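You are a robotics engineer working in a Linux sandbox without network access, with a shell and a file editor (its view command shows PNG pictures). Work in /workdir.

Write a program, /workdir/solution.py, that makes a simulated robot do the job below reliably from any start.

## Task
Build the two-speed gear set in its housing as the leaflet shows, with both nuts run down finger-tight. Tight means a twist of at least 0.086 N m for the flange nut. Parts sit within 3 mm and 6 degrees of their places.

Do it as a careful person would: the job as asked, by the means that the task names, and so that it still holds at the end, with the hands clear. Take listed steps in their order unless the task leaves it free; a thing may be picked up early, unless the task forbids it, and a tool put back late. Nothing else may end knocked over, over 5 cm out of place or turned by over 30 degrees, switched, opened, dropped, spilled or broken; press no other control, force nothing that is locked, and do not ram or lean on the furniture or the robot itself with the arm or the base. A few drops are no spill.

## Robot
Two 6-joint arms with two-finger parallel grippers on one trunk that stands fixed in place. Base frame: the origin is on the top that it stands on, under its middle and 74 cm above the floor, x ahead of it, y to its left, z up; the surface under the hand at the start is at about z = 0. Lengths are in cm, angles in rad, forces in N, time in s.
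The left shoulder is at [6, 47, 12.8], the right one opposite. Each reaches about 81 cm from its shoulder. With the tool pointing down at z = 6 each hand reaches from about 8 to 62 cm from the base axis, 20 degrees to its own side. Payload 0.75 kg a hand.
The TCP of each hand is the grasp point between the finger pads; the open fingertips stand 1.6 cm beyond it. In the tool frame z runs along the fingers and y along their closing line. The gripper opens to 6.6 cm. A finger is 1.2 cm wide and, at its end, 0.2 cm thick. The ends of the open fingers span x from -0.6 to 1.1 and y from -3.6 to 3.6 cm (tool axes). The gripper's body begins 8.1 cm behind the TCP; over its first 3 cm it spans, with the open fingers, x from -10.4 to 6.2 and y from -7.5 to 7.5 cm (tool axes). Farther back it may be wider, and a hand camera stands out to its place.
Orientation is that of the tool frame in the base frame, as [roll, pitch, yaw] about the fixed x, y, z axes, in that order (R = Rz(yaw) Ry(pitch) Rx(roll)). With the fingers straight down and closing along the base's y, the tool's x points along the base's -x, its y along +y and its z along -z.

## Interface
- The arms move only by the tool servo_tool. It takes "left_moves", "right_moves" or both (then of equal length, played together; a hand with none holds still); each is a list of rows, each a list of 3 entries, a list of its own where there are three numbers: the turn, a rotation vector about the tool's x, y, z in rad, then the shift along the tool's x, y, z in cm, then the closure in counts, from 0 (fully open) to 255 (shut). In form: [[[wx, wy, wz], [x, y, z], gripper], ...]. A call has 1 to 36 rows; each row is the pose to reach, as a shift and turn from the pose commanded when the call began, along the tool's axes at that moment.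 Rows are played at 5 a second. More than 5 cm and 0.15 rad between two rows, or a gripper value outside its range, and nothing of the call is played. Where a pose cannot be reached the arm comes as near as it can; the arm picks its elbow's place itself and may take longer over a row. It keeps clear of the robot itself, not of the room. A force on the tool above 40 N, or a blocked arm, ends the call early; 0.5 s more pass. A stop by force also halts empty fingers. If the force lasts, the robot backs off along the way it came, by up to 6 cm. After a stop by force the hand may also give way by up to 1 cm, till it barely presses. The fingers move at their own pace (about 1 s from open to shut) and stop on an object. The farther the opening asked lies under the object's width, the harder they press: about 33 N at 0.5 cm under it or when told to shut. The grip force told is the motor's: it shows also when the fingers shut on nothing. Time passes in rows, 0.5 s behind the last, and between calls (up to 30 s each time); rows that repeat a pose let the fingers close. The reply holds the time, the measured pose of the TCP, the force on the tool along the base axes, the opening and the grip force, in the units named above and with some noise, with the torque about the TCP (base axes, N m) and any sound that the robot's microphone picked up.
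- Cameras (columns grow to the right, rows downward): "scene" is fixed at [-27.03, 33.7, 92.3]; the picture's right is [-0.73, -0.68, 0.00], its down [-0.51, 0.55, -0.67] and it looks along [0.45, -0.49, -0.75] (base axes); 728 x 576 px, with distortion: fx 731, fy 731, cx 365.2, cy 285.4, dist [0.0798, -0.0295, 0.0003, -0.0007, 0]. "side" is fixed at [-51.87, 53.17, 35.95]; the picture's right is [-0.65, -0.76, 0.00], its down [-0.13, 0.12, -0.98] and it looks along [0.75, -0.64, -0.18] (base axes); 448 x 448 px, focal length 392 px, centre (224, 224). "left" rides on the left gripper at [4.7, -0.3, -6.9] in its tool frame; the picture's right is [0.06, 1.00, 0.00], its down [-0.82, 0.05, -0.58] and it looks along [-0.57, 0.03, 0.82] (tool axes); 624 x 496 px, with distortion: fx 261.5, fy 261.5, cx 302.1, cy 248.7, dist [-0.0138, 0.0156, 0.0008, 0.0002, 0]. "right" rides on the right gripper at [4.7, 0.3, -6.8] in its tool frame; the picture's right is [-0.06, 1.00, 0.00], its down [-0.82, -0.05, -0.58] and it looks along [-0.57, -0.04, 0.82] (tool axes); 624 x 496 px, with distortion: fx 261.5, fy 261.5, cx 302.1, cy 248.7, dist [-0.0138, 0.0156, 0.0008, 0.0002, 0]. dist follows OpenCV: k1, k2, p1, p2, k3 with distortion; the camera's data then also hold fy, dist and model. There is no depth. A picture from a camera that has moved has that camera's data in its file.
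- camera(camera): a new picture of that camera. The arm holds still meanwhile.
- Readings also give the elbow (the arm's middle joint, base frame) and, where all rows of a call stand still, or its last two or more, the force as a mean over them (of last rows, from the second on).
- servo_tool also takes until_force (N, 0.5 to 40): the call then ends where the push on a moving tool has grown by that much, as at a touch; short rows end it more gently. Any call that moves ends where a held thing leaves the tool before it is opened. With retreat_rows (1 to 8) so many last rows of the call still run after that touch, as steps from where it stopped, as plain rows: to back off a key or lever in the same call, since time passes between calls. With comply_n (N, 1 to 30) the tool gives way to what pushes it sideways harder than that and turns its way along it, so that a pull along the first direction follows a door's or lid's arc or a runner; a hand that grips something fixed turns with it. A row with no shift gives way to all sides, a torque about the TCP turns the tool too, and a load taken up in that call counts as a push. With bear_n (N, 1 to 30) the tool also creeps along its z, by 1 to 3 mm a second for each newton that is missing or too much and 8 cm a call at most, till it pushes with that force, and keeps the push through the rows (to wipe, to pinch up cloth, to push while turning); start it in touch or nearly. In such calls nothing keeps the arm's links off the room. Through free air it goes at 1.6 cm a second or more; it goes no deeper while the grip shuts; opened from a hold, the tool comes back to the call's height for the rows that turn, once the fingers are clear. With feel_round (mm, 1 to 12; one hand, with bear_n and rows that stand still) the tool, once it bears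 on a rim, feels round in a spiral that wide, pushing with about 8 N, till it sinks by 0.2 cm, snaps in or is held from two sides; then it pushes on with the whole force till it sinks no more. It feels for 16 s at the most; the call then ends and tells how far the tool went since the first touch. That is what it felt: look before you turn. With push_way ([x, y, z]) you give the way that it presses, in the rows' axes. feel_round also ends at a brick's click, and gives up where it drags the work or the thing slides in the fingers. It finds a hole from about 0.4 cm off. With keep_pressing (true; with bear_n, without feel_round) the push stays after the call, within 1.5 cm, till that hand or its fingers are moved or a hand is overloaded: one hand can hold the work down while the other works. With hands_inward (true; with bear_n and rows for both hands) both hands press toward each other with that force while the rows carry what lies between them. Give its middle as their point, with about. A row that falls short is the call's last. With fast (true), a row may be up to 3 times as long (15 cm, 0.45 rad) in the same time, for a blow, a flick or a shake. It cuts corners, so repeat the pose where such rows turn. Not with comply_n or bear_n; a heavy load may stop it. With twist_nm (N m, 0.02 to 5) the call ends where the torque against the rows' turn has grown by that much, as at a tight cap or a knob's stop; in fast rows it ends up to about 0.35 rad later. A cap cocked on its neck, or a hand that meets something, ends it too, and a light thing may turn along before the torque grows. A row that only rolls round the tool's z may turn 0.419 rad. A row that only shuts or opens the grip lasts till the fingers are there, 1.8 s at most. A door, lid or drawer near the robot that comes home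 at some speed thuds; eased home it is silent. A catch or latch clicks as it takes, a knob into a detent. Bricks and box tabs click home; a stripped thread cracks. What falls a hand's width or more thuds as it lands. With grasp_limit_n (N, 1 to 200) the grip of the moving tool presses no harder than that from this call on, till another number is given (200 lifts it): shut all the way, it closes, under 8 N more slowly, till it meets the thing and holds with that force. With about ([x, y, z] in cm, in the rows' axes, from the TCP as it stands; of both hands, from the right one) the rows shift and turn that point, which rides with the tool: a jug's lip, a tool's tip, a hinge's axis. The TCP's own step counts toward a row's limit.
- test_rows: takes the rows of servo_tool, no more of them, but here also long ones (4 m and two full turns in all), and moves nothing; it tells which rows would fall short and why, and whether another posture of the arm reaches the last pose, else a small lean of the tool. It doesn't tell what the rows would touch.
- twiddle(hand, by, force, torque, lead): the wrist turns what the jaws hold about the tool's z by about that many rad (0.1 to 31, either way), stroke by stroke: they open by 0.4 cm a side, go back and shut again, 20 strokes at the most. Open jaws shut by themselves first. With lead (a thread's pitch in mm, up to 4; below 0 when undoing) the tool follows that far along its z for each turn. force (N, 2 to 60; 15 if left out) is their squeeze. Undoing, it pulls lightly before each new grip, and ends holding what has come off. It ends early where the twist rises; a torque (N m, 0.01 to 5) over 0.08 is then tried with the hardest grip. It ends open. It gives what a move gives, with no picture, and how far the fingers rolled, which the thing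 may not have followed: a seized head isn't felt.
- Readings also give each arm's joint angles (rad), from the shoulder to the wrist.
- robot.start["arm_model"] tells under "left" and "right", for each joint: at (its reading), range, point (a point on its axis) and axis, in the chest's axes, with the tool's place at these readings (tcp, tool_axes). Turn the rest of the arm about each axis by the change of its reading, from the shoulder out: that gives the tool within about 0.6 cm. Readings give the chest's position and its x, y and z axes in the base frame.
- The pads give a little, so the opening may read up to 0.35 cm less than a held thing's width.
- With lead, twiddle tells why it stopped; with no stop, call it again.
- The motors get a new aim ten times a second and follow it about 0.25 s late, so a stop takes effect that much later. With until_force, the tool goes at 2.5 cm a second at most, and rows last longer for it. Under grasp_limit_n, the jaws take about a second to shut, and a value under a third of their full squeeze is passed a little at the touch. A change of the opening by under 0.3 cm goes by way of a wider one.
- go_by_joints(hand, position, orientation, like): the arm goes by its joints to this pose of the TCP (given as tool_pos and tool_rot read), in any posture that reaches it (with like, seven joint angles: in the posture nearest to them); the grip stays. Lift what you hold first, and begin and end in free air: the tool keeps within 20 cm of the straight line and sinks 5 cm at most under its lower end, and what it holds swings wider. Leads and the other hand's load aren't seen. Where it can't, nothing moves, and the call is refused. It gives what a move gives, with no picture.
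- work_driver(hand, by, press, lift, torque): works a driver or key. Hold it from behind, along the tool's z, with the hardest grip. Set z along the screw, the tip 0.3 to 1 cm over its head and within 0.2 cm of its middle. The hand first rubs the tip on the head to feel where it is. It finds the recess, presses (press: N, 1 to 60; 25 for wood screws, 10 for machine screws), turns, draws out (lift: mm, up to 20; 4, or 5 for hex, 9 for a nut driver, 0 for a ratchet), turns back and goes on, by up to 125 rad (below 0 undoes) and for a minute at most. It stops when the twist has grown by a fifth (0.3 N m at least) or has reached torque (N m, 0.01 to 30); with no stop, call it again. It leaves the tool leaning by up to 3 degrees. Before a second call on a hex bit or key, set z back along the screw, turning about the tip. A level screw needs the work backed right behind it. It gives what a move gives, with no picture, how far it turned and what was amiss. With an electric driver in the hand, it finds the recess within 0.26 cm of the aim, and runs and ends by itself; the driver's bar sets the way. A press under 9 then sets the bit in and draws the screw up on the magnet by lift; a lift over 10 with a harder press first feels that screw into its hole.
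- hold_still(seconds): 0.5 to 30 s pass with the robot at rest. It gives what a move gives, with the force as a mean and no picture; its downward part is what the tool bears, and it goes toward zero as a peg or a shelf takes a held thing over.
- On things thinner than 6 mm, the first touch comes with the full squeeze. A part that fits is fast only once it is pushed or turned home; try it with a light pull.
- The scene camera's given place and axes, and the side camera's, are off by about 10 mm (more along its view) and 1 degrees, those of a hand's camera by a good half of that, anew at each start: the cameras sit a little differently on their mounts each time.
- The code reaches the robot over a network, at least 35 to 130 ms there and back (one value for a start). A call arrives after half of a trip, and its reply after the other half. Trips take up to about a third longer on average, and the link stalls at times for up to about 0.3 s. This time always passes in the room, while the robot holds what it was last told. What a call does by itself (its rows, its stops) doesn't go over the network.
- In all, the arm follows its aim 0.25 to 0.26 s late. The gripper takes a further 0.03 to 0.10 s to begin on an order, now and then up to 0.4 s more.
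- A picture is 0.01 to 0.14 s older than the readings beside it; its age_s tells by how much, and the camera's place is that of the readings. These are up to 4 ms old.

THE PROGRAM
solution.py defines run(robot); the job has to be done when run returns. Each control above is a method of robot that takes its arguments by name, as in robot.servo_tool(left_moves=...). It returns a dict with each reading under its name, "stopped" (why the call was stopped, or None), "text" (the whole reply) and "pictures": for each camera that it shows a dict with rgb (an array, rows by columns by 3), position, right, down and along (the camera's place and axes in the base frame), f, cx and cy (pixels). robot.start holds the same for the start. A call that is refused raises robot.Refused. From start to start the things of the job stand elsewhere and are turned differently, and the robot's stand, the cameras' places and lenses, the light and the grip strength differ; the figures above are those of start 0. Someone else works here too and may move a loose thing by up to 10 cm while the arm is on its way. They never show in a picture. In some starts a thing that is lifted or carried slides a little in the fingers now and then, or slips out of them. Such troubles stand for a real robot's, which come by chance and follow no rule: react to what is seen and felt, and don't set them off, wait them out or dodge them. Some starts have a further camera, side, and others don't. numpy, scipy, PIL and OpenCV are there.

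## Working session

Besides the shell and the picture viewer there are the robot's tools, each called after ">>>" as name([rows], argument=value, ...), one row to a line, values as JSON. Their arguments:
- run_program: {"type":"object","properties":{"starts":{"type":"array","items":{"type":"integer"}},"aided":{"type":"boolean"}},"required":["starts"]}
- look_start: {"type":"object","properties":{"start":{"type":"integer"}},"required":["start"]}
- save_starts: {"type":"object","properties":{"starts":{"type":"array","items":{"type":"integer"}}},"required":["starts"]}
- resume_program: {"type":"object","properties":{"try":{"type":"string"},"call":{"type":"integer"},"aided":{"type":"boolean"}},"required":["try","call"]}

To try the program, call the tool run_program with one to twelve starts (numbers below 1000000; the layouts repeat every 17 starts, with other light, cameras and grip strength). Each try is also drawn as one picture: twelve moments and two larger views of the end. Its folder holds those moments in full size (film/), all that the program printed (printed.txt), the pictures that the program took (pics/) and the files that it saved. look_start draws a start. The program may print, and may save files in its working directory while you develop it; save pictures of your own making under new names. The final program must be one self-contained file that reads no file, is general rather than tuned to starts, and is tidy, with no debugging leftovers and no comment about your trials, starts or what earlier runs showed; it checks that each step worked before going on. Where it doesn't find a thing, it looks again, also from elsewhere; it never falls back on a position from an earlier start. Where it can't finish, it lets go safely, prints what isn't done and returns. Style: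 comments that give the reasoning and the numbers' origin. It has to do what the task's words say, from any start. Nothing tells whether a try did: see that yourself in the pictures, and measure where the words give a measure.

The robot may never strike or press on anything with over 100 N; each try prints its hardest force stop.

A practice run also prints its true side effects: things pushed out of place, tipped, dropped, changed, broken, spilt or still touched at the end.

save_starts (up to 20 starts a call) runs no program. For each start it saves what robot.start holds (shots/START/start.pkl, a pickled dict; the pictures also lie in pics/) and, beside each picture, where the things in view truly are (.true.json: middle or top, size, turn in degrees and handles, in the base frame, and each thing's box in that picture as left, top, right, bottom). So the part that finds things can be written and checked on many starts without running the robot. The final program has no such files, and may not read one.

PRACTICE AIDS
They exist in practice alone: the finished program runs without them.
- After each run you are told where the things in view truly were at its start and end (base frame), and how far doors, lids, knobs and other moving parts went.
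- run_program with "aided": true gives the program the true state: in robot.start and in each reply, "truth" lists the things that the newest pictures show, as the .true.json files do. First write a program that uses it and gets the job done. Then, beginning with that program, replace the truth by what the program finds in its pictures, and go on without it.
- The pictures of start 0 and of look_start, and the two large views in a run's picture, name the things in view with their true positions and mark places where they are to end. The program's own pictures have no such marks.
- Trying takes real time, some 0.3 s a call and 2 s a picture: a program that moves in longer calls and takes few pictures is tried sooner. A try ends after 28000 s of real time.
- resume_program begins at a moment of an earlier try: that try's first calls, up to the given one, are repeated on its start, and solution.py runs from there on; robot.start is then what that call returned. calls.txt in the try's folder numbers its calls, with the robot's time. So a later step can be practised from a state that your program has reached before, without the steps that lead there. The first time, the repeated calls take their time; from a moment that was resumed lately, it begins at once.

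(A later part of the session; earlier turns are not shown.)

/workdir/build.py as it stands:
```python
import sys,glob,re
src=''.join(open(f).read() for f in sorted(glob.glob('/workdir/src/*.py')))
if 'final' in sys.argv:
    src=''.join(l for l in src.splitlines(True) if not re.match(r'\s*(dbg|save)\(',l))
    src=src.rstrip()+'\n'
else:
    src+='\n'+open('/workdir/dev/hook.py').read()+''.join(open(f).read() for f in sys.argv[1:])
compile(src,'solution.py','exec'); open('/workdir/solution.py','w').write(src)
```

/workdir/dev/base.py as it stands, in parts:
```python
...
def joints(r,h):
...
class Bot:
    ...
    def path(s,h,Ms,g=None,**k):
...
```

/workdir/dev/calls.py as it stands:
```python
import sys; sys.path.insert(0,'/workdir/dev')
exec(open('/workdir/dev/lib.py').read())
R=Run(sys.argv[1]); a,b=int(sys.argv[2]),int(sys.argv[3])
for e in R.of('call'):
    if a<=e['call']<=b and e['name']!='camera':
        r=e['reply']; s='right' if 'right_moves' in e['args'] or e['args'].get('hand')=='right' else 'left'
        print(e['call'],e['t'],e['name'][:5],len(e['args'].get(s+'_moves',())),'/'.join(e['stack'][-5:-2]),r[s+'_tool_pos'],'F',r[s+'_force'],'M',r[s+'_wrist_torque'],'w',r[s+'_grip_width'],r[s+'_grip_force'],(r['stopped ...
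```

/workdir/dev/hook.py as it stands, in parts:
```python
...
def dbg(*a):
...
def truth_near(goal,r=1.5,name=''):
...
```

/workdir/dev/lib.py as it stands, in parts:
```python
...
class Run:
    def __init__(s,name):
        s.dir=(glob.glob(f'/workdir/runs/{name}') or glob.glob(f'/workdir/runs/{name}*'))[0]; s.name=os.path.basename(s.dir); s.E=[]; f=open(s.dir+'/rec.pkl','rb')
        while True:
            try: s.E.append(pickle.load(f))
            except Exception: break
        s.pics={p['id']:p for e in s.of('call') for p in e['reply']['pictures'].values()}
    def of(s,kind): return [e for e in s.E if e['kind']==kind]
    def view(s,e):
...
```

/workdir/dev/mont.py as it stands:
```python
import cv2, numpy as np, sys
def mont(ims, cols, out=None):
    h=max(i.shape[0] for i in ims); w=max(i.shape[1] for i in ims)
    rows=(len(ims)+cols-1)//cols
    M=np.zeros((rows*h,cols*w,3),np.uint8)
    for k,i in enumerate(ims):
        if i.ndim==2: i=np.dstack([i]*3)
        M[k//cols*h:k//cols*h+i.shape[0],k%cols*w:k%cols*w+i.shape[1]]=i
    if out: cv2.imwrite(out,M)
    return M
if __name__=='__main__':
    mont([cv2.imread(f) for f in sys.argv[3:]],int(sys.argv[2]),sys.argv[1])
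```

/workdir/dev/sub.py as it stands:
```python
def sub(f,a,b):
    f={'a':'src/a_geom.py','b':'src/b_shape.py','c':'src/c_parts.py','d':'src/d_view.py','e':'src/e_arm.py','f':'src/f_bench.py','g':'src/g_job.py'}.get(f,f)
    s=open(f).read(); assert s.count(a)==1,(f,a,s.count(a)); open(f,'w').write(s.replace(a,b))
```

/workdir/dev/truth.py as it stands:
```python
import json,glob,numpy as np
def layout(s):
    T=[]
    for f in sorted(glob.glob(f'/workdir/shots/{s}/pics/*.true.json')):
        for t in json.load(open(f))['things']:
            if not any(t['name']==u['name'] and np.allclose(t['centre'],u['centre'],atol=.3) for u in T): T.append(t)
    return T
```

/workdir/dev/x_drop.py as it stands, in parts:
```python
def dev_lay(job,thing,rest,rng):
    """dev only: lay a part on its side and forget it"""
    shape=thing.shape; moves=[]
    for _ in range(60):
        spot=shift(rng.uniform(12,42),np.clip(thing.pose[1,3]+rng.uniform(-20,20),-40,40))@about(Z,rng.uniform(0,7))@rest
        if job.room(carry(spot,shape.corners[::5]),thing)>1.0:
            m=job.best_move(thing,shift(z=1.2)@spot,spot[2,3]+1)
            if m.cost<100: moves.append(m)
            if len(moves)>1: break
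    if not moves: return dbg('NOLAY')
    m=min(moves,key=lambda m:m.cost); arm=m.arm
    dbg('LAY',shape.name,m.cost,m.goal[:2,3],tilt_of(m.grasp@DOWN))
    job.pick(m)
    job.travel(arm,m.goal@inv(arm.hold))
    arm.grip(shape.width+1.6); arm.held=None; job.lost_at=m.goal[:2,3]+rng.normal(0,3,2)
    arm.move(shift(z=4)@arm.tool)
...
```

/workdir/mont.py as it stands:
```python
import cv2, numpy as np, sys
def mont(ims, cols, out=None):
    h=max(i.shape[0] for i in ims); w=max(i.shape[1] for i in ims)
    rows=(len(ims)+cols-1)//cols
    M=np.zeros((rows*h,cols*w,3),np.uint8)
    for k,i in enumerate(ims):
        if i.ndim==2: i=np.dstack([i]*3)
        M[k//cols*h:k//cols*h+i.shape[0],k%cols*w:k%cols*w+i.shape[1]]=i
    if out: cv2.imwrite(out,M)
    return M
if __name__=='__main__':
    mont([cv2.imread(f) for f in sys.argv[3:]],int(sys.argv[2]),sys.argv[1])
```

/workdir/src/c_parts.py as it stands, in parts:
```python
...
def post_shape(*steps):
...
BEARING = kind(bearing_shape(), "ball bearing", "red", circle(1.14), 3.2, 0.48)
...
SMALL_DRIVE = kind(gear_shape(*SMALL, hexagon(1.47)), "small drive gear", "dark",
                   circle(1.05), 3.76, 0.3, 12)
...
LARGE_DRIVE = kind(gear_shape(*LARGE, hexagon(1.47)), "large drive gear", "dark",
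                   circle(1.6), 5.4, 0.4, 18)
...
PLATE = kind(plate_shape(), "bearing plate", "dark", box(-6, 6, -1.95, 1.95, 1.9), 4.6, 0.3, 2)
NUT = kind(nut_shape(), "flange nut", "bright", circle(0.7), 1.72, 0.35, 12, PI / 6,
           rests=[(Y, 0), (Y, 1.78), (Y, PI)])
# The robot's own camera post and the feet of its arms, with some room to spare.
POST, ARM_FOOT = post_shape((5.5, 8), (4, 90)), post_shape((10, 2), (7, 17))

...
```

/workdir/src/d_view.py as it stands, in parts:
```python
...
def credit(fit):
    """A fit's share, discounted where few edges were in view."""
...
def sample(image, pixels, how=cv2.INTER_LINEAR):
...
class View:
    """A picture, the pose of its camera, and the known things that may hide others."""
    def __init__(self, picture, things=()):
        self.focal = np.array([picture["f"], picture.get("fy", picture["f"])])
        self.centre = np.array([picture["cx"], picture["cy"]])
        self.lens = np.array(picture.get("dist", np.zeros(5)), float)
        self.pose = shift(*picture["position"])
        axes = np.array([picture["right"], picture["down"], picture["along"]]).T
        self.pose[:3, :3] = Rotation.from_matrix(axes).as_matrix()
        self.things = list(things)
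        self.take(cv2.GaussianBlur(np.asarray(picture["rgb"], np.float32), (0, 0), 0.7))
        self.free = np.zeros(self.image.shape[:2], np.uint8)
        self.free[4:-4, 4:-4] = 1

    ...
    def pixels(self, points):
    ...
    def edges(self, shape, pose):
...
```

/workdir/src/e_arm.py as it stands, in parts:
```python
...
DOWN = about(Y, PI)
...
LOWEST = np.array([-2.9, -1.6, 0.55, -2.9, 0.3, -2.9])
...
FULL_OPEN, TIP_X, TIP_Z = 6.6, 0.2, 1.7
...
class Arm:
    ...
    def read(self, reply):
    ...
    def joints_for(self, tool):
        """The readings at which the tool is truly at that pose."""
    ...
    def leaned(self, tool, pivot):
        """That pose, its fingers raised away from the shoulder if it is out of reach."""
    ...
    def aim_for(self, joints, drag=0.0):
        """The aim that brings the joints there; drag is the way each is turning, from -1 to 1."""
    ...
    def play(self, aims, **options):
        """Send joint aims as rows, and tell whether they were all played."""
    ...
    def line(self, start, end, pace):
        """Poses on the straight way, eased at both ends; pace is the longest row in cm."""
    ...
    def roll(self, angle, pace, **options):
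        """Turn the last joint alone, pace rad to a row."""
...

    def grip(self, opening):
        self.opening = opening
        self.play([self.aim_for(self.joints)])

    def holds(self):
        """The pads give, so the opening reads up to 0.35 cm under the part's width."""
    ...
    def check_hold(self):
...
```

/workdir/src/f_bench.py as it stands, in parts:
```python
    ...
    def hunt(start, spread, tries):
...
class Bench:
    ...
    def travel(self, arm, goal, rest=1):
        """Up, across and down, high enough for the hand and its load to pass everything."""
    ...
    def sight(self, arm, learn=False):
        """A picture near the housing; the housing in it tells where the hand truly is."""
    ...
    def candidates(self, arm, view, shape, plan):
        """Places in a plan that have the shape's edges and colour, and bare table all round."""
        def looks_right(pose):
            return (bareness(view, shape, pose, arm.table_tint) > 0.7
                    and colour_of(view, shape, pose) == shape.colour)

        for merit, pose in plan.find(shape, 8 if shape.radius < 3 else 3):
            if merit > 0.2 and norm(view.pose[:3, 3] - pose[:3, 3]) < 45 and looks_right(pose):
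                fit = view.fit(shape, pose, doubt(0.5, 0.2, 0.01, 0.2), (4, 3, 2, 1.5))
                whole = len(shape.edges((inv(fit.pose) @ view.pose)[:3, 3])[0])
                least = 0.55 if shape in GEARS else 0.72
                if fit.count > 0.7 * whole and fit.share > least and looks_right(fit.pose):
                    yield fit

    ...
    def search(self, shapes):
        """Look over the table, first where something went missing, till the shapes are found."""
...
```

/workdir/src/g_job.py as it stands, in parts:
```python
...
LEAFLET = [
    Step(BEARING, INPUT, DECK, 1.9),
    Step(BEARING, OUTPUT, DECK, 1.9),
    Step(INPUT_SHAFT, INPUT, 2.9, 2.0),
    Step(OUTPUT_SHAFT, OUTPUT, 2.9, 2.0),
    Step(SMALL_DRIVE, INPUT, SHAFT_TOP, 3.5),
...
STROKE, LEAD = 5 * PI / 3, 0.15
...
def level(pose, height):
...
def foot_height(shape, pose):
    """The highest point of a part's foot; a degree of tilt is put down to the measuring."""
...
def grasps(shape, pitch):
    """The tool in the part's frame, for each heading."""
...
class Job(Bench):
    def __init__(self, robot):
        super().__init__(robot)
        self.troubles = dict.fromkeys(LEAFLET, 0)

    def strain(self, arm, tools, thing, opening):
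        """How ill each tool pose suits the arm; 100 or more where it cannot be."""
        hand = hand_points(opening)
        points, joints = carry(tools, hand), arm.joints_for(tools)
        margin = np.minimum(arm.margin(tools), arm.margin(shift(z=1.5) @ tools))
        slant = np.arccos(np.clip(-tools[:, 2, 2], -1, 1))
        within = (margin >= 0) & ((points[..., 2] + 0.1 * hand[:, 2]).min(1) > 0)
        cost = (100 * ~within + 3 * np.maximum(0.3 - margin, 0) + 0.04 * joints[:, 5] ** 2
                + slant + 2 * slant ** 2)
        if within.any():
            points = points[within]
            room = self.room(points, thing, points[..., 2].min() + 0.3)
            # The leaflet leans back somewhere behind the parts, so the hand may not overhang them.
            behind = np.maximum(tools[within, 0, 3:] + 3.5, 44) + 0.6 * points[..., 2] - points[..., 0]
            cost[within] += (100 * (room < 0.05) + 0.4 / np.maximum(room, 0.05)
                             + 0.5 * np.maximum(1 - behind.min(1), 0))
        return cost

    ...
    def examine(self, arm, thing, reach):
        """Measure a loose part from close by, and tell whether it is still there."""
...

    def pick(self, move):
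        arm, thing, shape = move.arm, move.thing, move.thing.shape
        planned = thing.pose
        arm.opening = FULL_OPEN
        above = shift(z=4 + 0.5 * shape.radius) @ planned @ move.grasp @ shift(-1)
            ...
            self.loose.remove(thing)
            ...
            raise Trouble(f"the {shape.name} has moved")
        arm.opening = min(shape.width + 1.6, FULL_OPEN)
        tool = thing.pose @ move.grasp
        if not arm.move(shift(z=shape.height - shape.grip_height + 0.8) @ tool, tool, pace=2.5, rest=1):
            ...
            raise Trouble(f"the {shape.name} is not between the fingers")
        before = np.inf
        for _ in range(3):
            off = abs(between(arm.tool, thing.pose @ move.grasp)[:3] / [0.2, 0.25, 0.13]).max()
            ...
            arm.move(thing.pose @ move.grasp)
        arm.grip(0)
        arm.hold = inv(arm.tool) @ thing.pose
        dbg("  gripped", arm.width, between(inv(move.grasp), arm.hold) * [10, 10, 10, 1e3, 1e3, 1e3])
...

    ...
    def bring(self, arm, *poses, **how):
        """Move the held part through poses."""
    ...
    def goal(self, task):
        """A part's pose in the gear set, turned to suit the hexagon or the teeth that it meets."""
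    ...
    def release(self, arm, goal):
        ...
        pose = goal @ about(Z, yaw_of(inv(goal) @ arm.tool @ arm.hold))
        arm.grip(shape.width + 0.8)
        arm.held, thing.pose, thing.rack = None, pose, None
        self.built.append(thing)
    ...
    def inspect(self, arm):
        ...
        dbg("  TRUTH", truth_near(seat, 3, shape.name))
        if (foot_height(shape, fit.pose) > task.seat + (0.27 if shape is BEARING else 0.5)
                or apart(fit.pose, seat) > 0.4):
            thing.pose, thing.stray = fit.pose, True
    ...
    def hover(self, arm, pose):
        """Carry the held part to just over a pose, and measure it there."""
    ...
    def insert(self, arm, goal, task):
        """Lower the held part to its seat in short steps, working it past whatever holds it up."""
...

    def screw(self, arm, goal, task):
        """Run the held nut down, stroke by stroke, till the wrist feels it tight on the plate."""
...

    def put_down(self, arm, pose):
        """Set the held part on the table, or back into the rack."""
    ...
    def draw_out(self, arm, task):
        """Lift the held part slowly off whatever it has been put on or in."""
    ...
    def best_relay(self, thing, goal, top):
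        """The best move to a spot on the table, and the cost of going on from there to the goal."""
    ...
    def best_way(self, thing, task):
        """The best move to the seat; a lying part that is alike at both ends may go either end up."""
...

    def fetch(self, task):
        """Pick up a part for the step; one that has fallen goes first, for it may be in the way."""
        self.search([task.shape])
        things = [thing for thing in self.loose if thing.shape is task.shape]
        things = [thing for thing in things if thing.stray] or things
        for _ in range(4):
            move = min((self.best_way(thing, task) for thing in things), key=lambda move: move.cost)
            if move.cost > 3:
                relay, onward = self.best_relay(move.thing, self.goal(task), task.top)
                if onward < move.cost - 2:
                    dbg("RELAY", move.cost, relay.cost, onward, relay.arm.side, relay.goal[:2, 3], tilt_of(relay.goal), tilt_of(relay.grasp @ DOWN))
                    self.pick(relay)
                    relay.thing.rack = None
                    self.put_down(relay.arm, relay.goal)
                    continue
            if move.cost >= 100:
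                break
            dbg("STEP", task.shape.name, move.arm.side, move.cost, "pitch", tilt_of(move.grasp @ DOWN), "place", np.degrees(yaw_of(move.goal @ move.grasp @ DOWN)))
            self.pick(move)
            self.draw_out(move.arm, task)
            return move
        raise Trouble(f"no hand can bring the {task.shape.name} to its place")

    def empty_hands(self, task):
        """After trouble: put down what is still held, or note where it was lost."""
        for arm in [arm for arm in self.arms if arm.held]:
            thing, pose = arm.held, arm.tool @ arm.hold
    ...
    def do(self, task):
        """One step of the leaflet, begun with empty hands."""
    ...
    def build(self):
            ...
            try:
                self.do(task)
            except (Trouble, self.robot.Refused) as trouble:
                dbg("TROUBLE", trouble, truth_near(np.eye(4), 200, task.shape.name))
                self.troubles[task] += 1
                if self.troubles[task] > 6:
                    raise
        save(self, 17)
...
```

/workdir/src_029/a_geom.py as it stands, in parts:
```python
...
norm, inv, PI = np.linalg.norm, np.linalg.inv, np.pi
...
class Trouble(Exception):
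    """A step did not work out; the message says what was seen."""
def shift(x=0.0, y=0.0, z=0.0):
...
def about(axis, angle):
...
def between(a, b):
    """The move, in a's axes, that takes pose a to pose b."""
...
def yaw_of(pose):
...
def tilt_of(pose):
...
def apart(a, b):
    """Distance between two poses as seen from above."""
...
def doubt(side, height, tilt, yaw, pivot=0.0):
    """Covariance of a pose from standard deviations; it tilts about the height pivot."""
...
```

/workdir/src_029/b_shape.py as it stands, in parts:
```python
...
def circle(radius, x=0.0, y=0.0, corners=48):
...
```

```bash
cd /workdir && python - <<'E'
exec(open('dev/sub.py').read())
sub('c',"post_shape((10, 2), (7, 17))","post_shape((9.5, 17))")
sub('f','''                whole = len(shape.edges(''','''                if shape in (SMALL_DRIVE, LARGE_DRIVE):  # any tooth fits; the bore must decide
                    turned = fit.pose @ about(Z, shape.headings[:len(shape.headings) // 6])
                    fit = max((view.fit(shape, pose, doubt(0.05, 0.05, 0.005, 0.01), (2, 1.5))
                               for pose in turned), key=credit)
                whole = len(shape.edges(''')
sub('e','''    def grip(self, opening):
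        self.opening = opening
        self.play([self.aim_for(self.joints)])
''','''    def grip(self, opening, push=0.0):
        """Move the fingers while the arm rests; it keeps that part of its last push."""
        self.opening = opening
        self.play([push * self.aim + (1 - push) * self.aim_for(self.joints)])

    def settle(self, pose):
        """Short moves till the tool is at pose, for friction leaves each one a little off."""
        for _ in range(4):
            dbg("  grasp off", between(self.tool, pose) * [10, 10, 10, 1e3, 1e3, 1e3])
            if (abs(between(self.tool, pose)) < [0.2, 0.25, 0.13, 0.05, 0.05, 0.08]).all():
                return
            if not self.move(pose):
                raise Trouble(f"the {self.side} hand is blocked")
        # The fingertips may stand on something: ease off first, or they drag as they shut.
        self.grip(self.opening)
''')
s=open('src/g_job.py').read()
a=s.index('        before = np.inf\n'); b=s.index('        arm.grip(0)\n        arm.hold = inv(arm.tool) @ thing.pose')
s=s[:a]+'        arm.settle(thing.pose @ move.grasp)\n'+s[b:]
a=s.index('    def screw(self'); b=s.index('    def put_down(')
s=s[:a]+'''    def regrip(self, arm, pose):
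        """Open, wind the wrist back, find the nut on its stud and shut on its flats again."""
        thing, arm.held = arm.held, None
        arm.grip(NUT.width + 1)
        arm.roll(-PI / 3 * round((arm.joints[5] + STROKE / 2) / (PI / 3) - 0.25), 0.4)
        fit = self.sight(arm).hunt(NUT, pose, doubt(0.05, 0.2, 0.02, 0.2), 6, 6)
        dbg("  nut", fit.share, fit.pose[2, 3], between(pose, fit.pose) * [10, 10, 10, 1e3, 1e3, 1e3])
        arm.held, arm.hold = thing, inv(grasps(NUT, 0)[0])
        if credit(fit) > 0.45:
            pose = level(pose, fit.pose[2, 3]) @ about(Z, yaw_of(inv(pose) @ fit.pose))
        flats = pose @ about(Z, np.arange(6) * PI / 3)
        wrist = arm.joints_for(flats @ inv(arm.hold))[:, 5]
        pose = flats[np.where(wrist > LOWEST[5], wrist, np.inf).argmin()]
        arm.settle(pose @ inv(arm.hold))
        arm.grip(0)
        return pose

    def screw(self, arm, goal, task):
        """Run the held nut down, stroke by stroke, till the wrist feels it tight on the plate."""
        pose = level(goal, task.top)
        pose = pose @ about(Z, arm.joints_for(pose @ inv(arm.hold))[5] + STROKE / 2)
        self.hover(arm, pose)
        self.bring(arm, shift(z=-0.35) @ pose, pace=0.4, touching=True)
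        idle = []
        for _ in range(16):
            start, low = arm.joints[5], pose[2, 3] < task.seat + 0.25
            if arm.roll(STROKE, 0.15 if low else 0.35, twist_nm=0.13):
                idle.append(arm.twist)
            elif arm.holds():
                arm.roll(0.12, 0.03)
            twist, turned = arm.twist - np.median(idle or 0), arm.joints[5] - start
            dbg("  stroke", turned, "twist", arm.twist, twist, arm.width, truth_near(goal, 3, "nut"))
            if twist > 0.13 and low and arm.holds():
                return goal
            pose = self.regrip(arm, pose @ shift(z=-LEAD * turned / (2 * PI)) @ about(Z, -turned))
            if not arm.holds():
                pose = self.regrip(arm, pose)
                arm.check_hold()
        raise Trouble("the flange nut does not come tight")

'''+s[b:]
a=s.index('    def fetch(self'); b=s.index('    def empty_hands(')
s=s[:a]+'''    def fetch(self, task):
        """Pick up a part for the step; one that has fallen goes first, for it may be in the way."""
        for _ in range(8):
            self.search([task.shape])
            things = [thing for thing in self.loose if thing.shape is task.shape]
            things = [thing for thing in things if thing.stray] or things
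            move = min((self.best_way(thing, task) for thing in things), key=lambda move: move.cost)
            if move.cost > 3:
                relay, onward = self.best_relay(move.thing, self.goal(task), task.top)
                if onward < move.cost - 2:
                    dbg("RELAY", move.cost, relay.cost, onward, relay.arm.side, relay.goal[:2, 3], tilt_of(relay.goal), tilt_of(relay.grasp @ DOWN))
                    if self.approach(relay):
                        self.pick(relay)
                        relay.thing.rack = None
                        self.put_down(relay.arm, relay.goal)
                    continue
            if move.cost >= 100:
                break
            dbg("STEP", task.shape.name, move.arm.side, move.cost, "pitch", tilt_of(move.grasp @ DOWN), "place", np.degrees(yaw_of(move.goal @ move.grasp @ DOWN)))
            if self.approach(move):
                self.pick(move)
                self.draw_out(move.arm, task)
                return move
        raise Trouble(f"no hand can bring the {task.shape.name} to its place")

'''+s[b:]
a=s.index('    def pick(self'); b=s.index('        arm.opening = min(shape.width + 1.6, FULL_OPEN)\n        tool = thing')
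s=s[:a]+'''    def approach(self, move):
        """Bring the open hand over the part, and tell whether it still lies as the move needs it."""
        arm, thing, planned = move.arm, move.thing, move.thing.pose
        arm.opening = FULL_OPEN
        above = shift(z=4 + 0.5 * thing.shape.radius) @ planned @ move.grasp @ shift(-1)
        self.travel(arm, arm.leaned(above, planned[:3, 3]))
        if not self.examine(arm, thing, 6):
            dbg("GONE")
            self.loose.remove(thing)
            self.lost_at = planned[:2, 3]
            return False
        change = between(planned, thing.pose)
        # A shaft may go in at any turn, so only the hand's heading changes with that.
        change[5] *= thing.rack is None
        return norm(change[:3]) < 1.2 and norm(change[3:]) < 0.15

    def pick(self, move):
        arm, thing, shape = move.arm, move.thing, move.thing.shape
'''+s[b:]
open('src/g_job.py','w').write(s)
sub('g',"        arm.grip(shape.width + 0.8)\n","        arm.grip(shape.width + 0.8, push=0.4)\n")
sub('g','''        if (foot_height(shape, fit.pose) > task.seat + (0.27 if shape is BEARING else 0.5)
                or apart(fit.pose, seat) > 0.4):''','''        # A bearing can wedge just short of its seat, and its clear edges allow a closer check.
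        allowed = min(0.13 + 0.03 * self.troubles[task], 0.22) if shape is BEARING else 0.5
        if foot_height(shape, fit.pose) > task.seat + allowed or apart(fit.pose, seat) > 0.4:''')
sub('g',"        self.troubles = dict.fromkeys(LEAFLET, 0)\n","        self.troubles = dict.fromkeys(LEAFLET, 0)\n        self.shunned = []\n")
sub('g','''        if within.any():
''','''        for pose in self.shunned:
            cost += (norm(tools[:, :2, 3] - pose[:2, 3], axis=1) < 3) & (tools[:, :3, 0] @ pose[:3, 0] > 0.9)
        if within.any():
''')
sub('g','''                self.do(task)
''','''                self.do(task)
                self.shunned = []
''')
sub('g','''                self.troubles[task] += 1
''','''                self.troubles[task] += 1
                self.shunned.append(self.working.tool)
''')
sub('dev/x_drop.py',"    job.pick(m)\n","    job.approach(m); job.pick(m)\n")
sub('c',"circle(0.7), 1.72, 0.35, 12","circle(0.7), 1.72, 0.38, 12")
E
grep -n "change\[5\]" -B3 -A3 src/g_job.py | head -20
```

```text
162-            return False
163-        change = between(planned, thing.pose)
164-        # A shaft may go in at any turn, so only the hand's heading changes with that.
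165:        change[5] *= thing.rack is None
166-        return norm(change[:3]) < 1.2 and norm(change[3:]) < 0.15
167-
168-    def pick(self, move):
```

```bash
cd /workdir && python - <<'E'
exec(open('dev/sub.py').read())
sub('g','''        # A shaft may go in at any turn, so only the hand's heading changes with that.
        change[5] *= thing.rack is None
        return norm(change[:3]) < 1.2 and norm(change[3:]) < 0.15
''','''        return norm(change[:3]) < 1.2 and norm(change[3:]) < 0.15 + 0.05 * tries
''')
sub('g',"def approach(self, move):","def approach(self, move, tries):")
sub('g',"        for _ in range(8):\n            self.search","        for tries in range(8):\n            self.search")
sub('g',"self.approach(relay)","self.approach(relay, tries)")
sub('g',"self.approach(move)","self.approach(move, tries)")
sub('g',"arm.roll(STROKE, 0.15","arm.roll(STROKE / 2 - start, 0.15")
sub('dev/x_drop.py',"job.approach(m)","job.approach(m,0)")
sub('sm',"elif k=='stroke': out+=' t%.1f/%.2f'%(v[0],v[2])","elif k=='stroke': out+=' t%.1f/%.2f'%(v[0],v[2]) if abs(v[0]-5.23)>.1 or abs(v[2])>.07 else ''")
sub('sm',"elif k=='nut': out+=' z%.2f'%v[1]","elif k=='nut': out+=' z%.2f'%v[1]\n        elif k=='grasp': out+='.'\n        elif k=='>>' and 'torque grew' in r: pass\n        elif k=='>>' and 'left the tool' in r: out+=' <%s SLIP>'%n")
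E
python build.py
```

```text
(no output)
```

>>> run_program(starts=[63,64,65,66], aided=true)

```text
start 63: the program ran to its end; ended at 750 s after 331 calls; force stops 0; side effects: none; picture: runs/031_start63/film.png
truly, at the start (base frame, cm): ball bearing middle [28.1, 24.1, 0.5], turned 76.0 degrees; ball bearing middle [19.8, 5.0, 0.5], turned -55.0 degrees; ball bearing middle [30.6, 40.1, 0.5], turned 118.0 degrees; ball bearing middle [22.2, 35.9, 0.5], turned -162.0 degrees; input shaft middle [41.0, 27.5, 5.0], turned -25.0 degrees; output shaft middle [41.0, 22.5, 5.0], turned -12.0 degrees; small drive gear middle [16.8, -6.9, 0.7], turned -10.0 degrees; large driven gear middle [3.4, -13.1, 0.7], turned -35.0 degrees; large drive gear middle [18.7, -34.4, 0.7], turned -175.0 degrees; small driven gear middle [42.2, -3.7, 0.7], turned 154.0 degrees; spacer sleeve middle [23.2, -14.9, 1.0], turned -115.0 degrees; grooved shift collar middle [36.3, -21.0, 1.0], turned -96.0 degrees; shift fork middle [35.6, -38.1, 1.2], turned 108.0 degrees; shift rail middle [41.0, 17.5, 3.8], turned 92.0 degrees; bearing plate middle [58.0, -32.3, 0.5], turned -152.0 degrees; flange nut middle [40.7, 8.5, 0.5], turned -37.0 degrees
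truly, at the end (base frame, cm): ball bearing middle [28.1, 24.1, 0.5], turned 76.0 degrees; ball bearing middle [31.0, 2.1, 2.4], turned -55.0 degrees; ball bearing middle [31.0, -2.1, 2.4], turned 6.0 degrees; ball bearing middle [22.2, 35.9, 0.5], turned -162.0 degrees; input shaft middle [31.0, 2.1, 6.1], turned -17.0 degrees; output shaft middle [30.9, -2.1, 6.1], turned -75.0 degrees; small drive gear middle [31.0, 2.1, 4.2], turned -18.0 degrees; large driven gear middle [30.9, -2.1, 4.2], turned -29.0 degrees; large drive gear middle [31.0, 2.1, 7.6], turned -132.0 degrees; small driven gear middle [30.9, -2.0, 7.6], turned 164.0 degrees; spacer sleeve middle [31.0, 2.1, 5.9], turned -131.0 degrees; grooved shift collar middle [31.0, -2.0, 5.9], turned -80.0 degrees; shift fork middle [29.2, -3.8, 6.7], turned -134.0 degrees; shift rail middle [27.6, -5.4, 6.8], turned 101.0 degrees; bearing plate middle [41.8, -4.6, 0.5], turned -86.0 degrees; flange nut middle [40.7, 8.5, 0.5], turned -37.0 degrees
Stopped: no hand can bring the bearing plate to its place. Not fitted: bearing plate, ball bearing, ball bearing, flange nut, flange nut.
calls 331 sim 750.0 real 789 cpu 317

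start 64: the program ran to its end; ended at 843 s after 528 calls; force stops 0; side effects: none; picture: runs/031_start64/film.png
truly, at the start (base frame, cm): ball bearing middle [47.7, 8.7, 0.5], turned -51.0 degrees; ball bearing middle [32.9, 46.5, 0.5], turned 144.0 degrees; ball bearing middle [19.4, 15.4, 0.5], turned -162.0 degrees; ball bearing middle [21.2, 22.8, 0.5], turned -36.0 degrees; input shaft middle [41.0, 32.5, 5.0], turned -25.0 degrees; output shaft middle [41.0, 27.5, 5.0], turned -12.0 degrees; small drive gear middle [29.3, 37.7, 0.7], turned -34.0 degrees; large driven gear middle [21.1, -2.0, 0.7], turned 99.0 degrees; large drive gear middle [29.0, -17.1, 0.7], turned 80.0 degrees; small driven gear middle [10.8, 15.3, 0.7], turned 133.0 degrees; spacer sleeve middle [41.8, 14.3, 1.0], turned 37.0 degrees; grooved shift collar middle [9.6, -21.3, 1.0], turned -19.0 degrees; shift fork middle [16.2, -22.7, 1.2], turned 101.0 degrees; shift rail middle [41.0, 22.5, 3.8], turned 92.0 degrees; bearing plate middle [42.0, -29.7, 0.5], turned -175.0 degrees; flange nut middle [44.8, -5.0, 0.5], turned -27.0 degrees
truly, at the end (base frame, cm): ball bearing middle [31.0, 3.0, 9.5], turned -62.0 degrees; ball bearing middle [31.0, 7.1, 2.4], turned -127.0 degrees; ball bearing middle [31.0, 7.1, 9.5], turned -129.0 degrees; ball bearing middle [31.0, 3.0, 2.4], turned -53.0 degrees; input shaft middle [31.0, 7.1, 6.1], turned -27.0 degrees; output shaft middle [31.0, 3.0, 6.1], turned -76.0 degrees; small drive gear middle [31.0, 7.1, 4.2], turned -87.0 degrees; large driven gear middle [31.0, 3.0, 4.2], turned 177.0 degrees; large drive gear middle [31.0, 7.1, 7.6], turned 157.0 degrees; small driven gear middle [31.0, 2.9,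 7.6], turned 124.0 degrees; spacer sleeve middle [31.0, 7.1, 5.9], turned 41.0 degrees; shift fork middle [29.2, 1.2, 6.7], turned -135.0 degrees; shift rail middle [27.6, -0.5, 6.8], turned 92.0 degrees; bearing plate middle [29.9, 5.0, 9.0], turned -90.0 degrees; flange nut middle [31.0, -2.8, 10.0], turned 102.0 degrees; flange nut middle [31.0, 12.8, 10.0], turned 164.0 degrees
calls 528 sim 842.5 real 778 cpu 79

start 65: the program ran to its end; ended at 831 s after 511 calls; force stops 0; side effects: none; picture: runs/031_start65/film.png
truly, at the start (base frame, cm): ball bearing middle [41.9, 29.8, 0.5], turned 125.0 degrees; ball bearing middle [47.6, 23.5, 0.5], turned 155.0 degrees; ball bearing middle [6.8, 11.5, 0.5], turned -169.0 degrees; ball bearing middle [23.7, 22.5, 0.5], turned 164.0 degrees; input shaft middle [41.0, 17.5, 5.0], turned -25.0 degrees; output shaft middle [41.0, 12.5, 5.0], turned -12.0 degrees; small drive gear middle [19.6, 4.2, 0.7], turned -109.0 degrees; large driven gear middle [16.2, -29.0, 0.7], turned -53.0 degrees; large drive gear middle [21.1, -4.0, 0.7], turned 47.0 degrees; small driven gear middle [11.2, 20.6, 0.7], turned -121.0 degrees; spacer sleeve middle [44.3, -16.3, 1.0], turned 118.0 degrees; grooved shift collar middle [28.6, -41.2, 1.0], turned -12.0 degrees; shift fork middle [45.5, -25.7, 1.2], turned -27.0 degrees; shift rail middle [41.0, 7.5, 3.8], turned 92.0 degrees; bearing plate middle [57.0, -40.1, 0.5], turned 5.0 degrees; flange nut middle [34.6, 9.6, 0.5], turned -89.0 degrees
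truly, at the end (base frame, cm): ball bearing middle [31.0, -12.1, 2.4], turned 127.0 degrees; ball bearing middle [31.0, -12.1, 9.5], turned 156.0 degrees; ball bearing middle [31.0, -7.9, 9.5], turned -152.0 degrees; input shaft middle [31.0, -7.9, 6.1], turned -30.0 degrees; output shaft middle [31.0, -12.1, 6.1], turned -25.0 degrees; small drive gear middle [31.0, -7.9, 4.2], turned -150.0 degrees; large driven gear middle [31.0, -12.0, 4.2], turned -40.0 degrees; large drive gear middle [31.0, -7.9, 7.6], turned 90.0 degrees; small driven gear middle [31.0, -12.1, 7.6], turned -74.0 degrees; spacer sleeve middle [31.0, -7.9, 5.9], turned 133.0 degrees; grooved shift collar middle [31.0, -12.0, 5.9], turned 49.0 degrees; shift fork middle [29.3, -13.8, 6.7], turned -134.0 degrees; shift rail middle [27.6, -15.4, 6.8], turned 61.0 degrees; bearing plate middle [29.9, -10.0, 9.0], turned -90.0 degrees; flange nut middle [31.0, -2.2, 10.0], turned -24.0 degrees; flange nut middle [31.0, -17.8, 10.0], turned 33.0 degrees
calls 511 sim 831.4 real 708 cpu 75

start 66: the program ran to its end; ended at 772 s after 484 calls; force stops 0; side effects: none; picture: runs/031_start66/film.png
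truly, at the start (base frame, cm): ball bearing middle [26.3, 17.7, 0.5], turned -66.0 degrees; ball bearing middle [25.7, 41.5, 0.5], turned 41.0 degrees; ball bearing middle [49.3, 14.7, 0.5], turned -120.0 degrees; ball bearing middle [21.4, 31.6, 0.5], turned -40.0 degrees; input shaft middle [41.0, 27.5, 5.0], turned -25.0 degrees; output shaft middle [41.0, 22.5, 5.0], turned -12.0 degrees; small drive gear middle [28.7, 31.0, 0.7], turned 87.0 degrees; large driven gear middle [12.4, -18.8, 0.7], turned 32.0 degrees; large drive gear middle [21.6, -20.2, 0.7], turned 57.0 degrees; small driven gear middle [6.3, 14.3, 0.7], turned 126.0 degrees; spacer sleeve middle [15.1, -5.5, 1.0], turned -38.0 degrees; grooved shift collar middle [47.9, -4.2, 1.0], turned -163.0 degrees; shift fork middle [24.0, -30.2, 1.2], turned -77.0 degrees; shift rail middle [41.0, 17.5, 3.8], turned 92.0 degrees; bearing plate middle [41.8, -19.4, 0.5], turned 10.0 degrees; flange nut middle [50.4, 21.8, 0.5], turned 91.0 degrees
truly, at the end (base frame, cm): ball bearing middle [31.0, -2.0, 9.5], turned -82.0 degrees; ball bearing middle [31.0, 2.1, 2.4], turned 144.0 degrees; ball bearing middle [31.0, 2.1, 9.5], turned -120.0 degrees; ball bearing middle [31.0, -2.1, 2.4], turned -129.0 degrees; input shaft middle [31.0, 2.1, 6.1], turned -30.0 degrees; output shaft middle [31.0, -2.1, 6.1], turned -73.0 degrees; small drive gear middle [31.0, 2.1, 4.2], turned 29.0 degrees; large driven gear middle [31.0, -2.1, 4.2], turned 99.0 degrees; large drive gear middle [31.0, 2.1, 7.6], turned 91.0 degrees; small driven gear middle [31.0, -2.0, 7.6], turned 104.0 degrees; spacer sleeve middle [31.0, 2.2, 5.9], turned -98.0 degrees; grooved shift collar middle [31.0, -2.0, 5.9], turned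 -132.0 degrees; shift fork middle [29.2, -3.8, 6.7], turned -134.0 degrees; shift rail middle [27.6, -5.5, 6.8], turned 105.0 degrees; bearing plate middle [29.9, 0.0, 9.0], turned -90.0 degrees; flange nut middle [31.0, 7.8, 10.0], turned -133.0 degrees
calls 484 sim 772.1 real 682 cpu 67
```

```bash
cd /workdir; ./sm 031 | grep -v "^#\([0-9]\|1[0-4]\)@[^!<W]*$" | cut -c1-600
```

```text
== 031_start63

#3@109,198s output_shaft/L c0.6 p0.00 h-90 e.84 e.78.. H.86 H.86 b2.71 W2.30 H.78 S.80(0.4,-0.2,-0.0|1,-2)
#9@233,378s shift_rail/L c0.7 p0.15 h-45 e.82 e.77. H.76 H.76 b4.95 W4.51 H.86(1,-2,1|-36,-20,0) H.86(1,-3,3|-60,-33,0) b3.94 W3.58 H.83(2,-4,1|-60,-32,0) H.79(3,-6,1|-93,-53,0) S.77(0.0,-0.3,1.6|-2,-15)
#11@276,447s small_driven_gear/R c0.9 p0.00 h82 e.84 e.93.. H.81 H.79 b9.25 W8.77 H.83 b6.89 H.77 S.84(-0.0,0.7,0.6|-7,-12)
#12@298,480s bearing_plate/R c0.7 p0.15 h90 e.96 e.75. <305 SLIP> !!305 the right arm was stopped on its way; y0.44 C0.25 y0.46 C0.36 y0.23 y0.32 C0.28 y0.00 y0.17 y0.00 y0.00 !!329 no hand can bring the bearing plate to its place; !!329 no hand can bring the bearing plate to its place; !!329 no hand can bring the bearing plate to its place; !!329 no hand can bring the bearing plate to its place; !!329 no hand can bring the bearing plate to its place; !!329 no hand can bring the bearing plate to its place; <329 GIVEUP no hand can bring the bearing plate to its place>
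== 031_start64

#9@216,342s shift_rail/L c0.3 p0.00 h-45 e.79 e.73. H.80 H.78 b7.08 W6.59 H.75(2,-2,0|-29,-34,-0) H.77(1,-1,3|-35,-41,-1) b5.56 W5.01 H.71 H.78(5,-5,-2|-140,-141,-1) H.56 H.43(-6,5,3|64,66,0) S.65(0.5,-0.4,0.8|-13,1)
#10@241,384s large_drive_gear/R c1.3 p0.30 h91 e.85 e.80. H.78 H.79 b9.30 W8.77 H.77 H.77 S.81(0.1,-0.0,-0.2|-4,-0)
#11@263,417s small_driven_gear/L c0.8 p0.00 h-75 e.84 e.78. <270 SLIP> !!270 the small driven gear is not in the fingers; small_driven_gear/L c0.8 p0.00 h-75 e.77 e.77.. H.76 H.71 H.71 b7.76 W7.38 H.73(-0,1,0|111,3,-0) H.75(0,1,-0|103,17,-521) H.82 S.78(0.4,-0.3,0.7|-5,-29)
#12@296,468s bearing_plate/R c1.1 p0.15 h90 e.94 e.64.. H.66 H.66 H.67 H.66 b9.77 W9.27 H.67 H.63 H.70 H.70 S.78(-0.1,0.1,0.5|-9,-3)
#14@334,526s ball_bearing/L c0.8 p0.00 h-75 e.85 e.86. H.82 H.86 b9.29 H.86 S.93(0.3,-0.1,1.6|-1,56) !!350 the ball bearing is not on its seat; ball_bearing/L c0.6 p0.00 h-105 e.92 e.89. H.90 H.81 b9.95 W9.56 H.87 b9.20 H.91(0,0,-0|45,-14,-0) H.91(0,0,-0|48,-15,-0) S.90(0.3,0.2,1.3|61,24) !!368 the ball bearing is not on its seat; ball_bearing/R c1.0 p0.15 h60 e.94 e.93. H.93 b10.96 H.95 b8.98 H.91 S.92(0.2,0.2,-0.6|-2,-3)
#15@385,595s flange_nut/L c0.8 p0.00 h-60 e.77 e.91. H.80 H.87 b10.43 z10.31. z10.23. z10.08.. t5.3/-0.09 z9.94.. z9.81. z9.70.. z9.56.. t1.6/0.26 S.89(0.1,-0.0,0.4|19,-4)
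#16@456,716s flange_nut/R c1.2 p0.00 h60 e.77 e.95. H.90 H.90 b10.57 s0.72 z10.34.. s0.73 z10.20. z10.11. s0.69 z9.96.. s0.68 z9.81. z9.65... z9.54. t1.4/0.28 S.92(0.1,0.1,0.3|-9,9)
#17@526,838s
== 031_start65

#11@266,423s <266 RELAY 4.532 0.165 0.744 left [14. -8.] 0.0 0.0> e.79 e.82. b0.18 small_driven_gear/R c0.7 p0.00 h76 e.77 e.78. H.69 H.72 H.66 H.67(0,-0,-0|0,-0,-524) H.65 H.65 S.75(-0.5,-0.6,1.2|6,-19) S.79(-0.7,-0.6,1.8|4,-22)
#15@349,550s flange_nut/L c1.2 p0.00 h-60 e.84 e.85. H.85 H.78 b10.44 z10.30.. z10.17.. z10.06.... z9.93.... z9.79.. z9.67. z9.55.. t1.5/0.32 S.91(-0.1,0.2,-0.1|15,-9)
#16@426,678s <426 RELAY 102.575 1.293 0.736 left [14.  8.] 0.0 0.15> e.93 e.97.. b0.03 flange_nut/R c0.7 p0.00 h60 e.85 e.90... H.89 H.99 b10.45 s0.68 z10.26.. s0.71 z10.21. s0.69 z10.09. s0.71 z9.96... s0.65 z9.79. s0.66 z9.68. s0.61 z9.55.. t1.4/0.28 S.88(-0.1,-0.1,-0.1|-20,-3)
#17@509,827s
== 031_start66

#11@256,390s small_driven_gear/L c1.1 p0.00 h-76 e.73 e.81. H.79(1,-2,-0|-12,-6,-1) b10.79 H.84 b7.45 W6.96 H.75 S.84(0.3,-0.3,0.6|14,-12)
#12@276,423s bearing_plate/R c0.6 p0.00 h90 e.91 e.13 !!282 the bearing plate is not between the fingers; bearing_plate/R c1.6 p0.00 h90 e.88 <284 RELAY 8.483 3.019 0.325 right [ 38. -28.] 0.0 0.3> e.94 e.76. b-0.05 bearing_plate/R c0.3 p0.00 h90 e.91 e.74. H.70 H.68 H.68 H.70(-1,0,-2|4,14,6) b8.60 H.72 S.74(0.3,-0.1,0.9|-5,-6)
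#15@346,532s flange_nut/L c0.8 p0.00 h-60 e.90 e.96. H.83 H.94 b10.46 z10.29. z10.18. z10.06. z9.92.. z9.80. z9.70. z9.53.. t1.4/0.30 S.89(-0.2,0.4,-0.5|18,-4)
#16@413,646s flange_nut/R c1.1 p0.00 h60 e.83 e.88. H.89 H.89 b10.47 z10.37. z10.20. z10.08. z9.94.. z9.81. z9.68. z9.57.. t1.4/0.29 S.88(-0.1,-0.1,-0.0|-16,-6)
#17@482,768s
```

View /workdir/runs/031_start63/film.png

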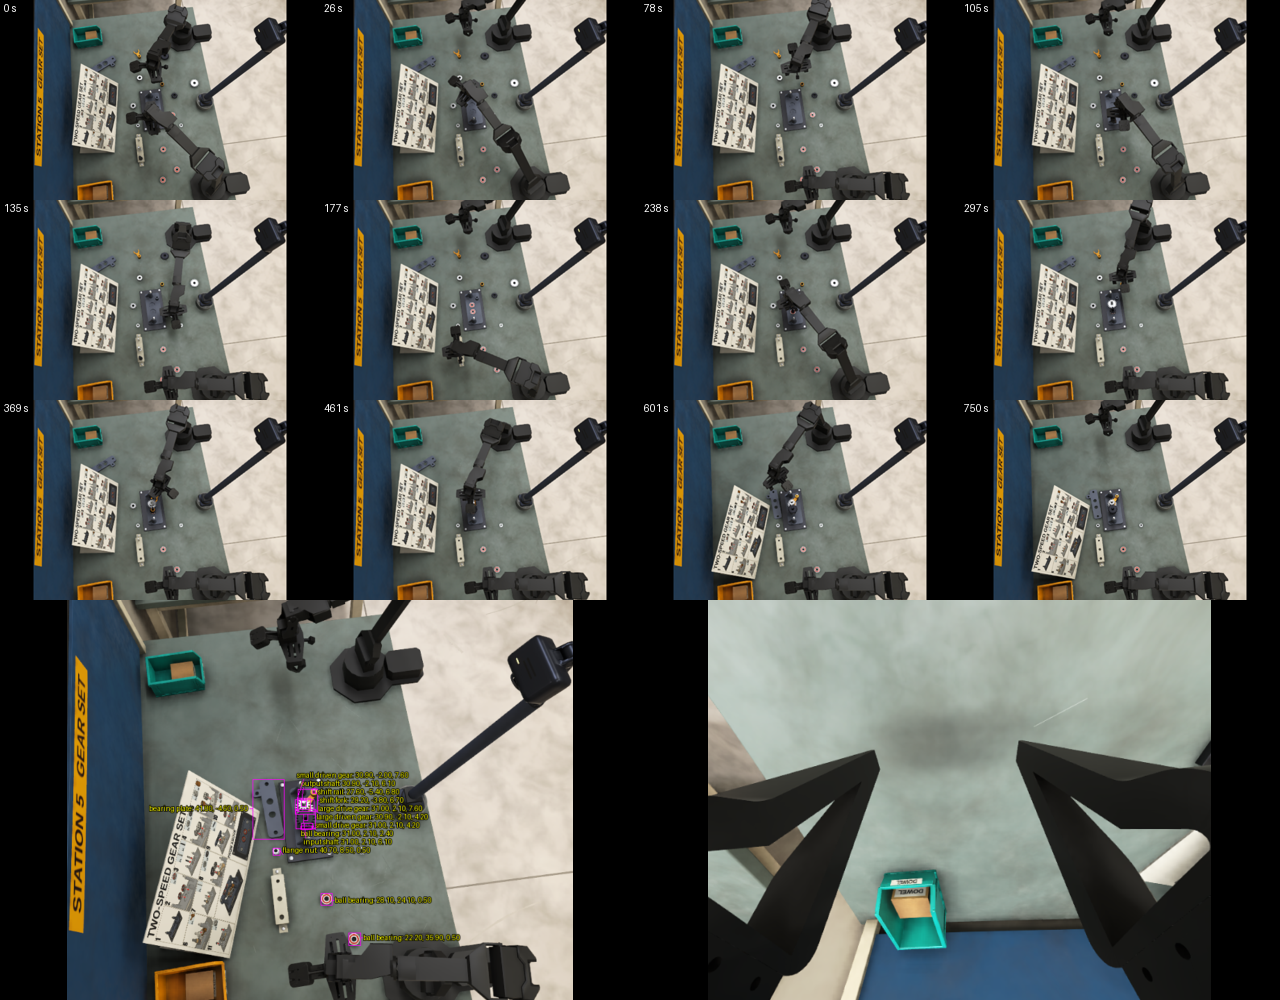

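```bash
cd /workdir && cat > t.py <<'E'
import sys; sys.path.insert(0,'/workdir/dev')
exec(open('/workdir/dev/lib.py').read())
ims=[]
for k in range(17):
    p=start(k)['pictures']['scene']; v=View(p)
    x,y=np.meshgrid(np.arange(100,20,-.3),np.arange(60,-60,-.3),indexing='ij')
    im=sample(np.ascontiguousarray(p['rgb'][...,::-1]),v.pixels(np.dstack([x,y,0*x])))
    for X_ in (40,50,60,70): cv2.line(im,(0,int((100-X_)/.3)),(12,int((100-X_)/.3)),(0,0,255))
    cv2.putText(im,'%d %s'%(k,np.round(p['position'])),(3,14),0,.45,(0,255,255),1); ims.append(im)
mont(ims[:16],4,'v/a.png')
E
python t.py; python dev/calls.py 031_start63 303 307
```

```text
303 490.3 servo 1 do/fetch/pick [58.44, -33.35, 2.0] F [1.7, 0.3, 1.2] M [0.09, 0.06, 0.02] w 4.58 19.8 
304 492.1 servo 6 fetch/pick/move [58.31, -33.39, 3.81] F [1.1, 0.3, -7.7] M [0.04, -0.09, 0.1] w 4.58 20.3 
305 496.1 servo 18 travel/fly/move [32.57, -1.54, 12.92] F [6.5, 11.3, 0.4] M [-0.07, 0.09, 0.06] w 0.0 1.0 stopped in row 16 (right hand): the held thing left the tool
306 496.9 servo 1 build/do/empty_hands [32.52, -1.59, 14.0] F [2.5, 3.3, -2.6] M [-0.04, 0.04, 0.07] w 4.51 0.8 
307 498.7 servo 6 travel/fly/move [34.76, -10.95, 15.31] F [6.0, 7.9, 1.1] M [-0.08, 0.14, 0.04] w 6.61 0.0 
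```

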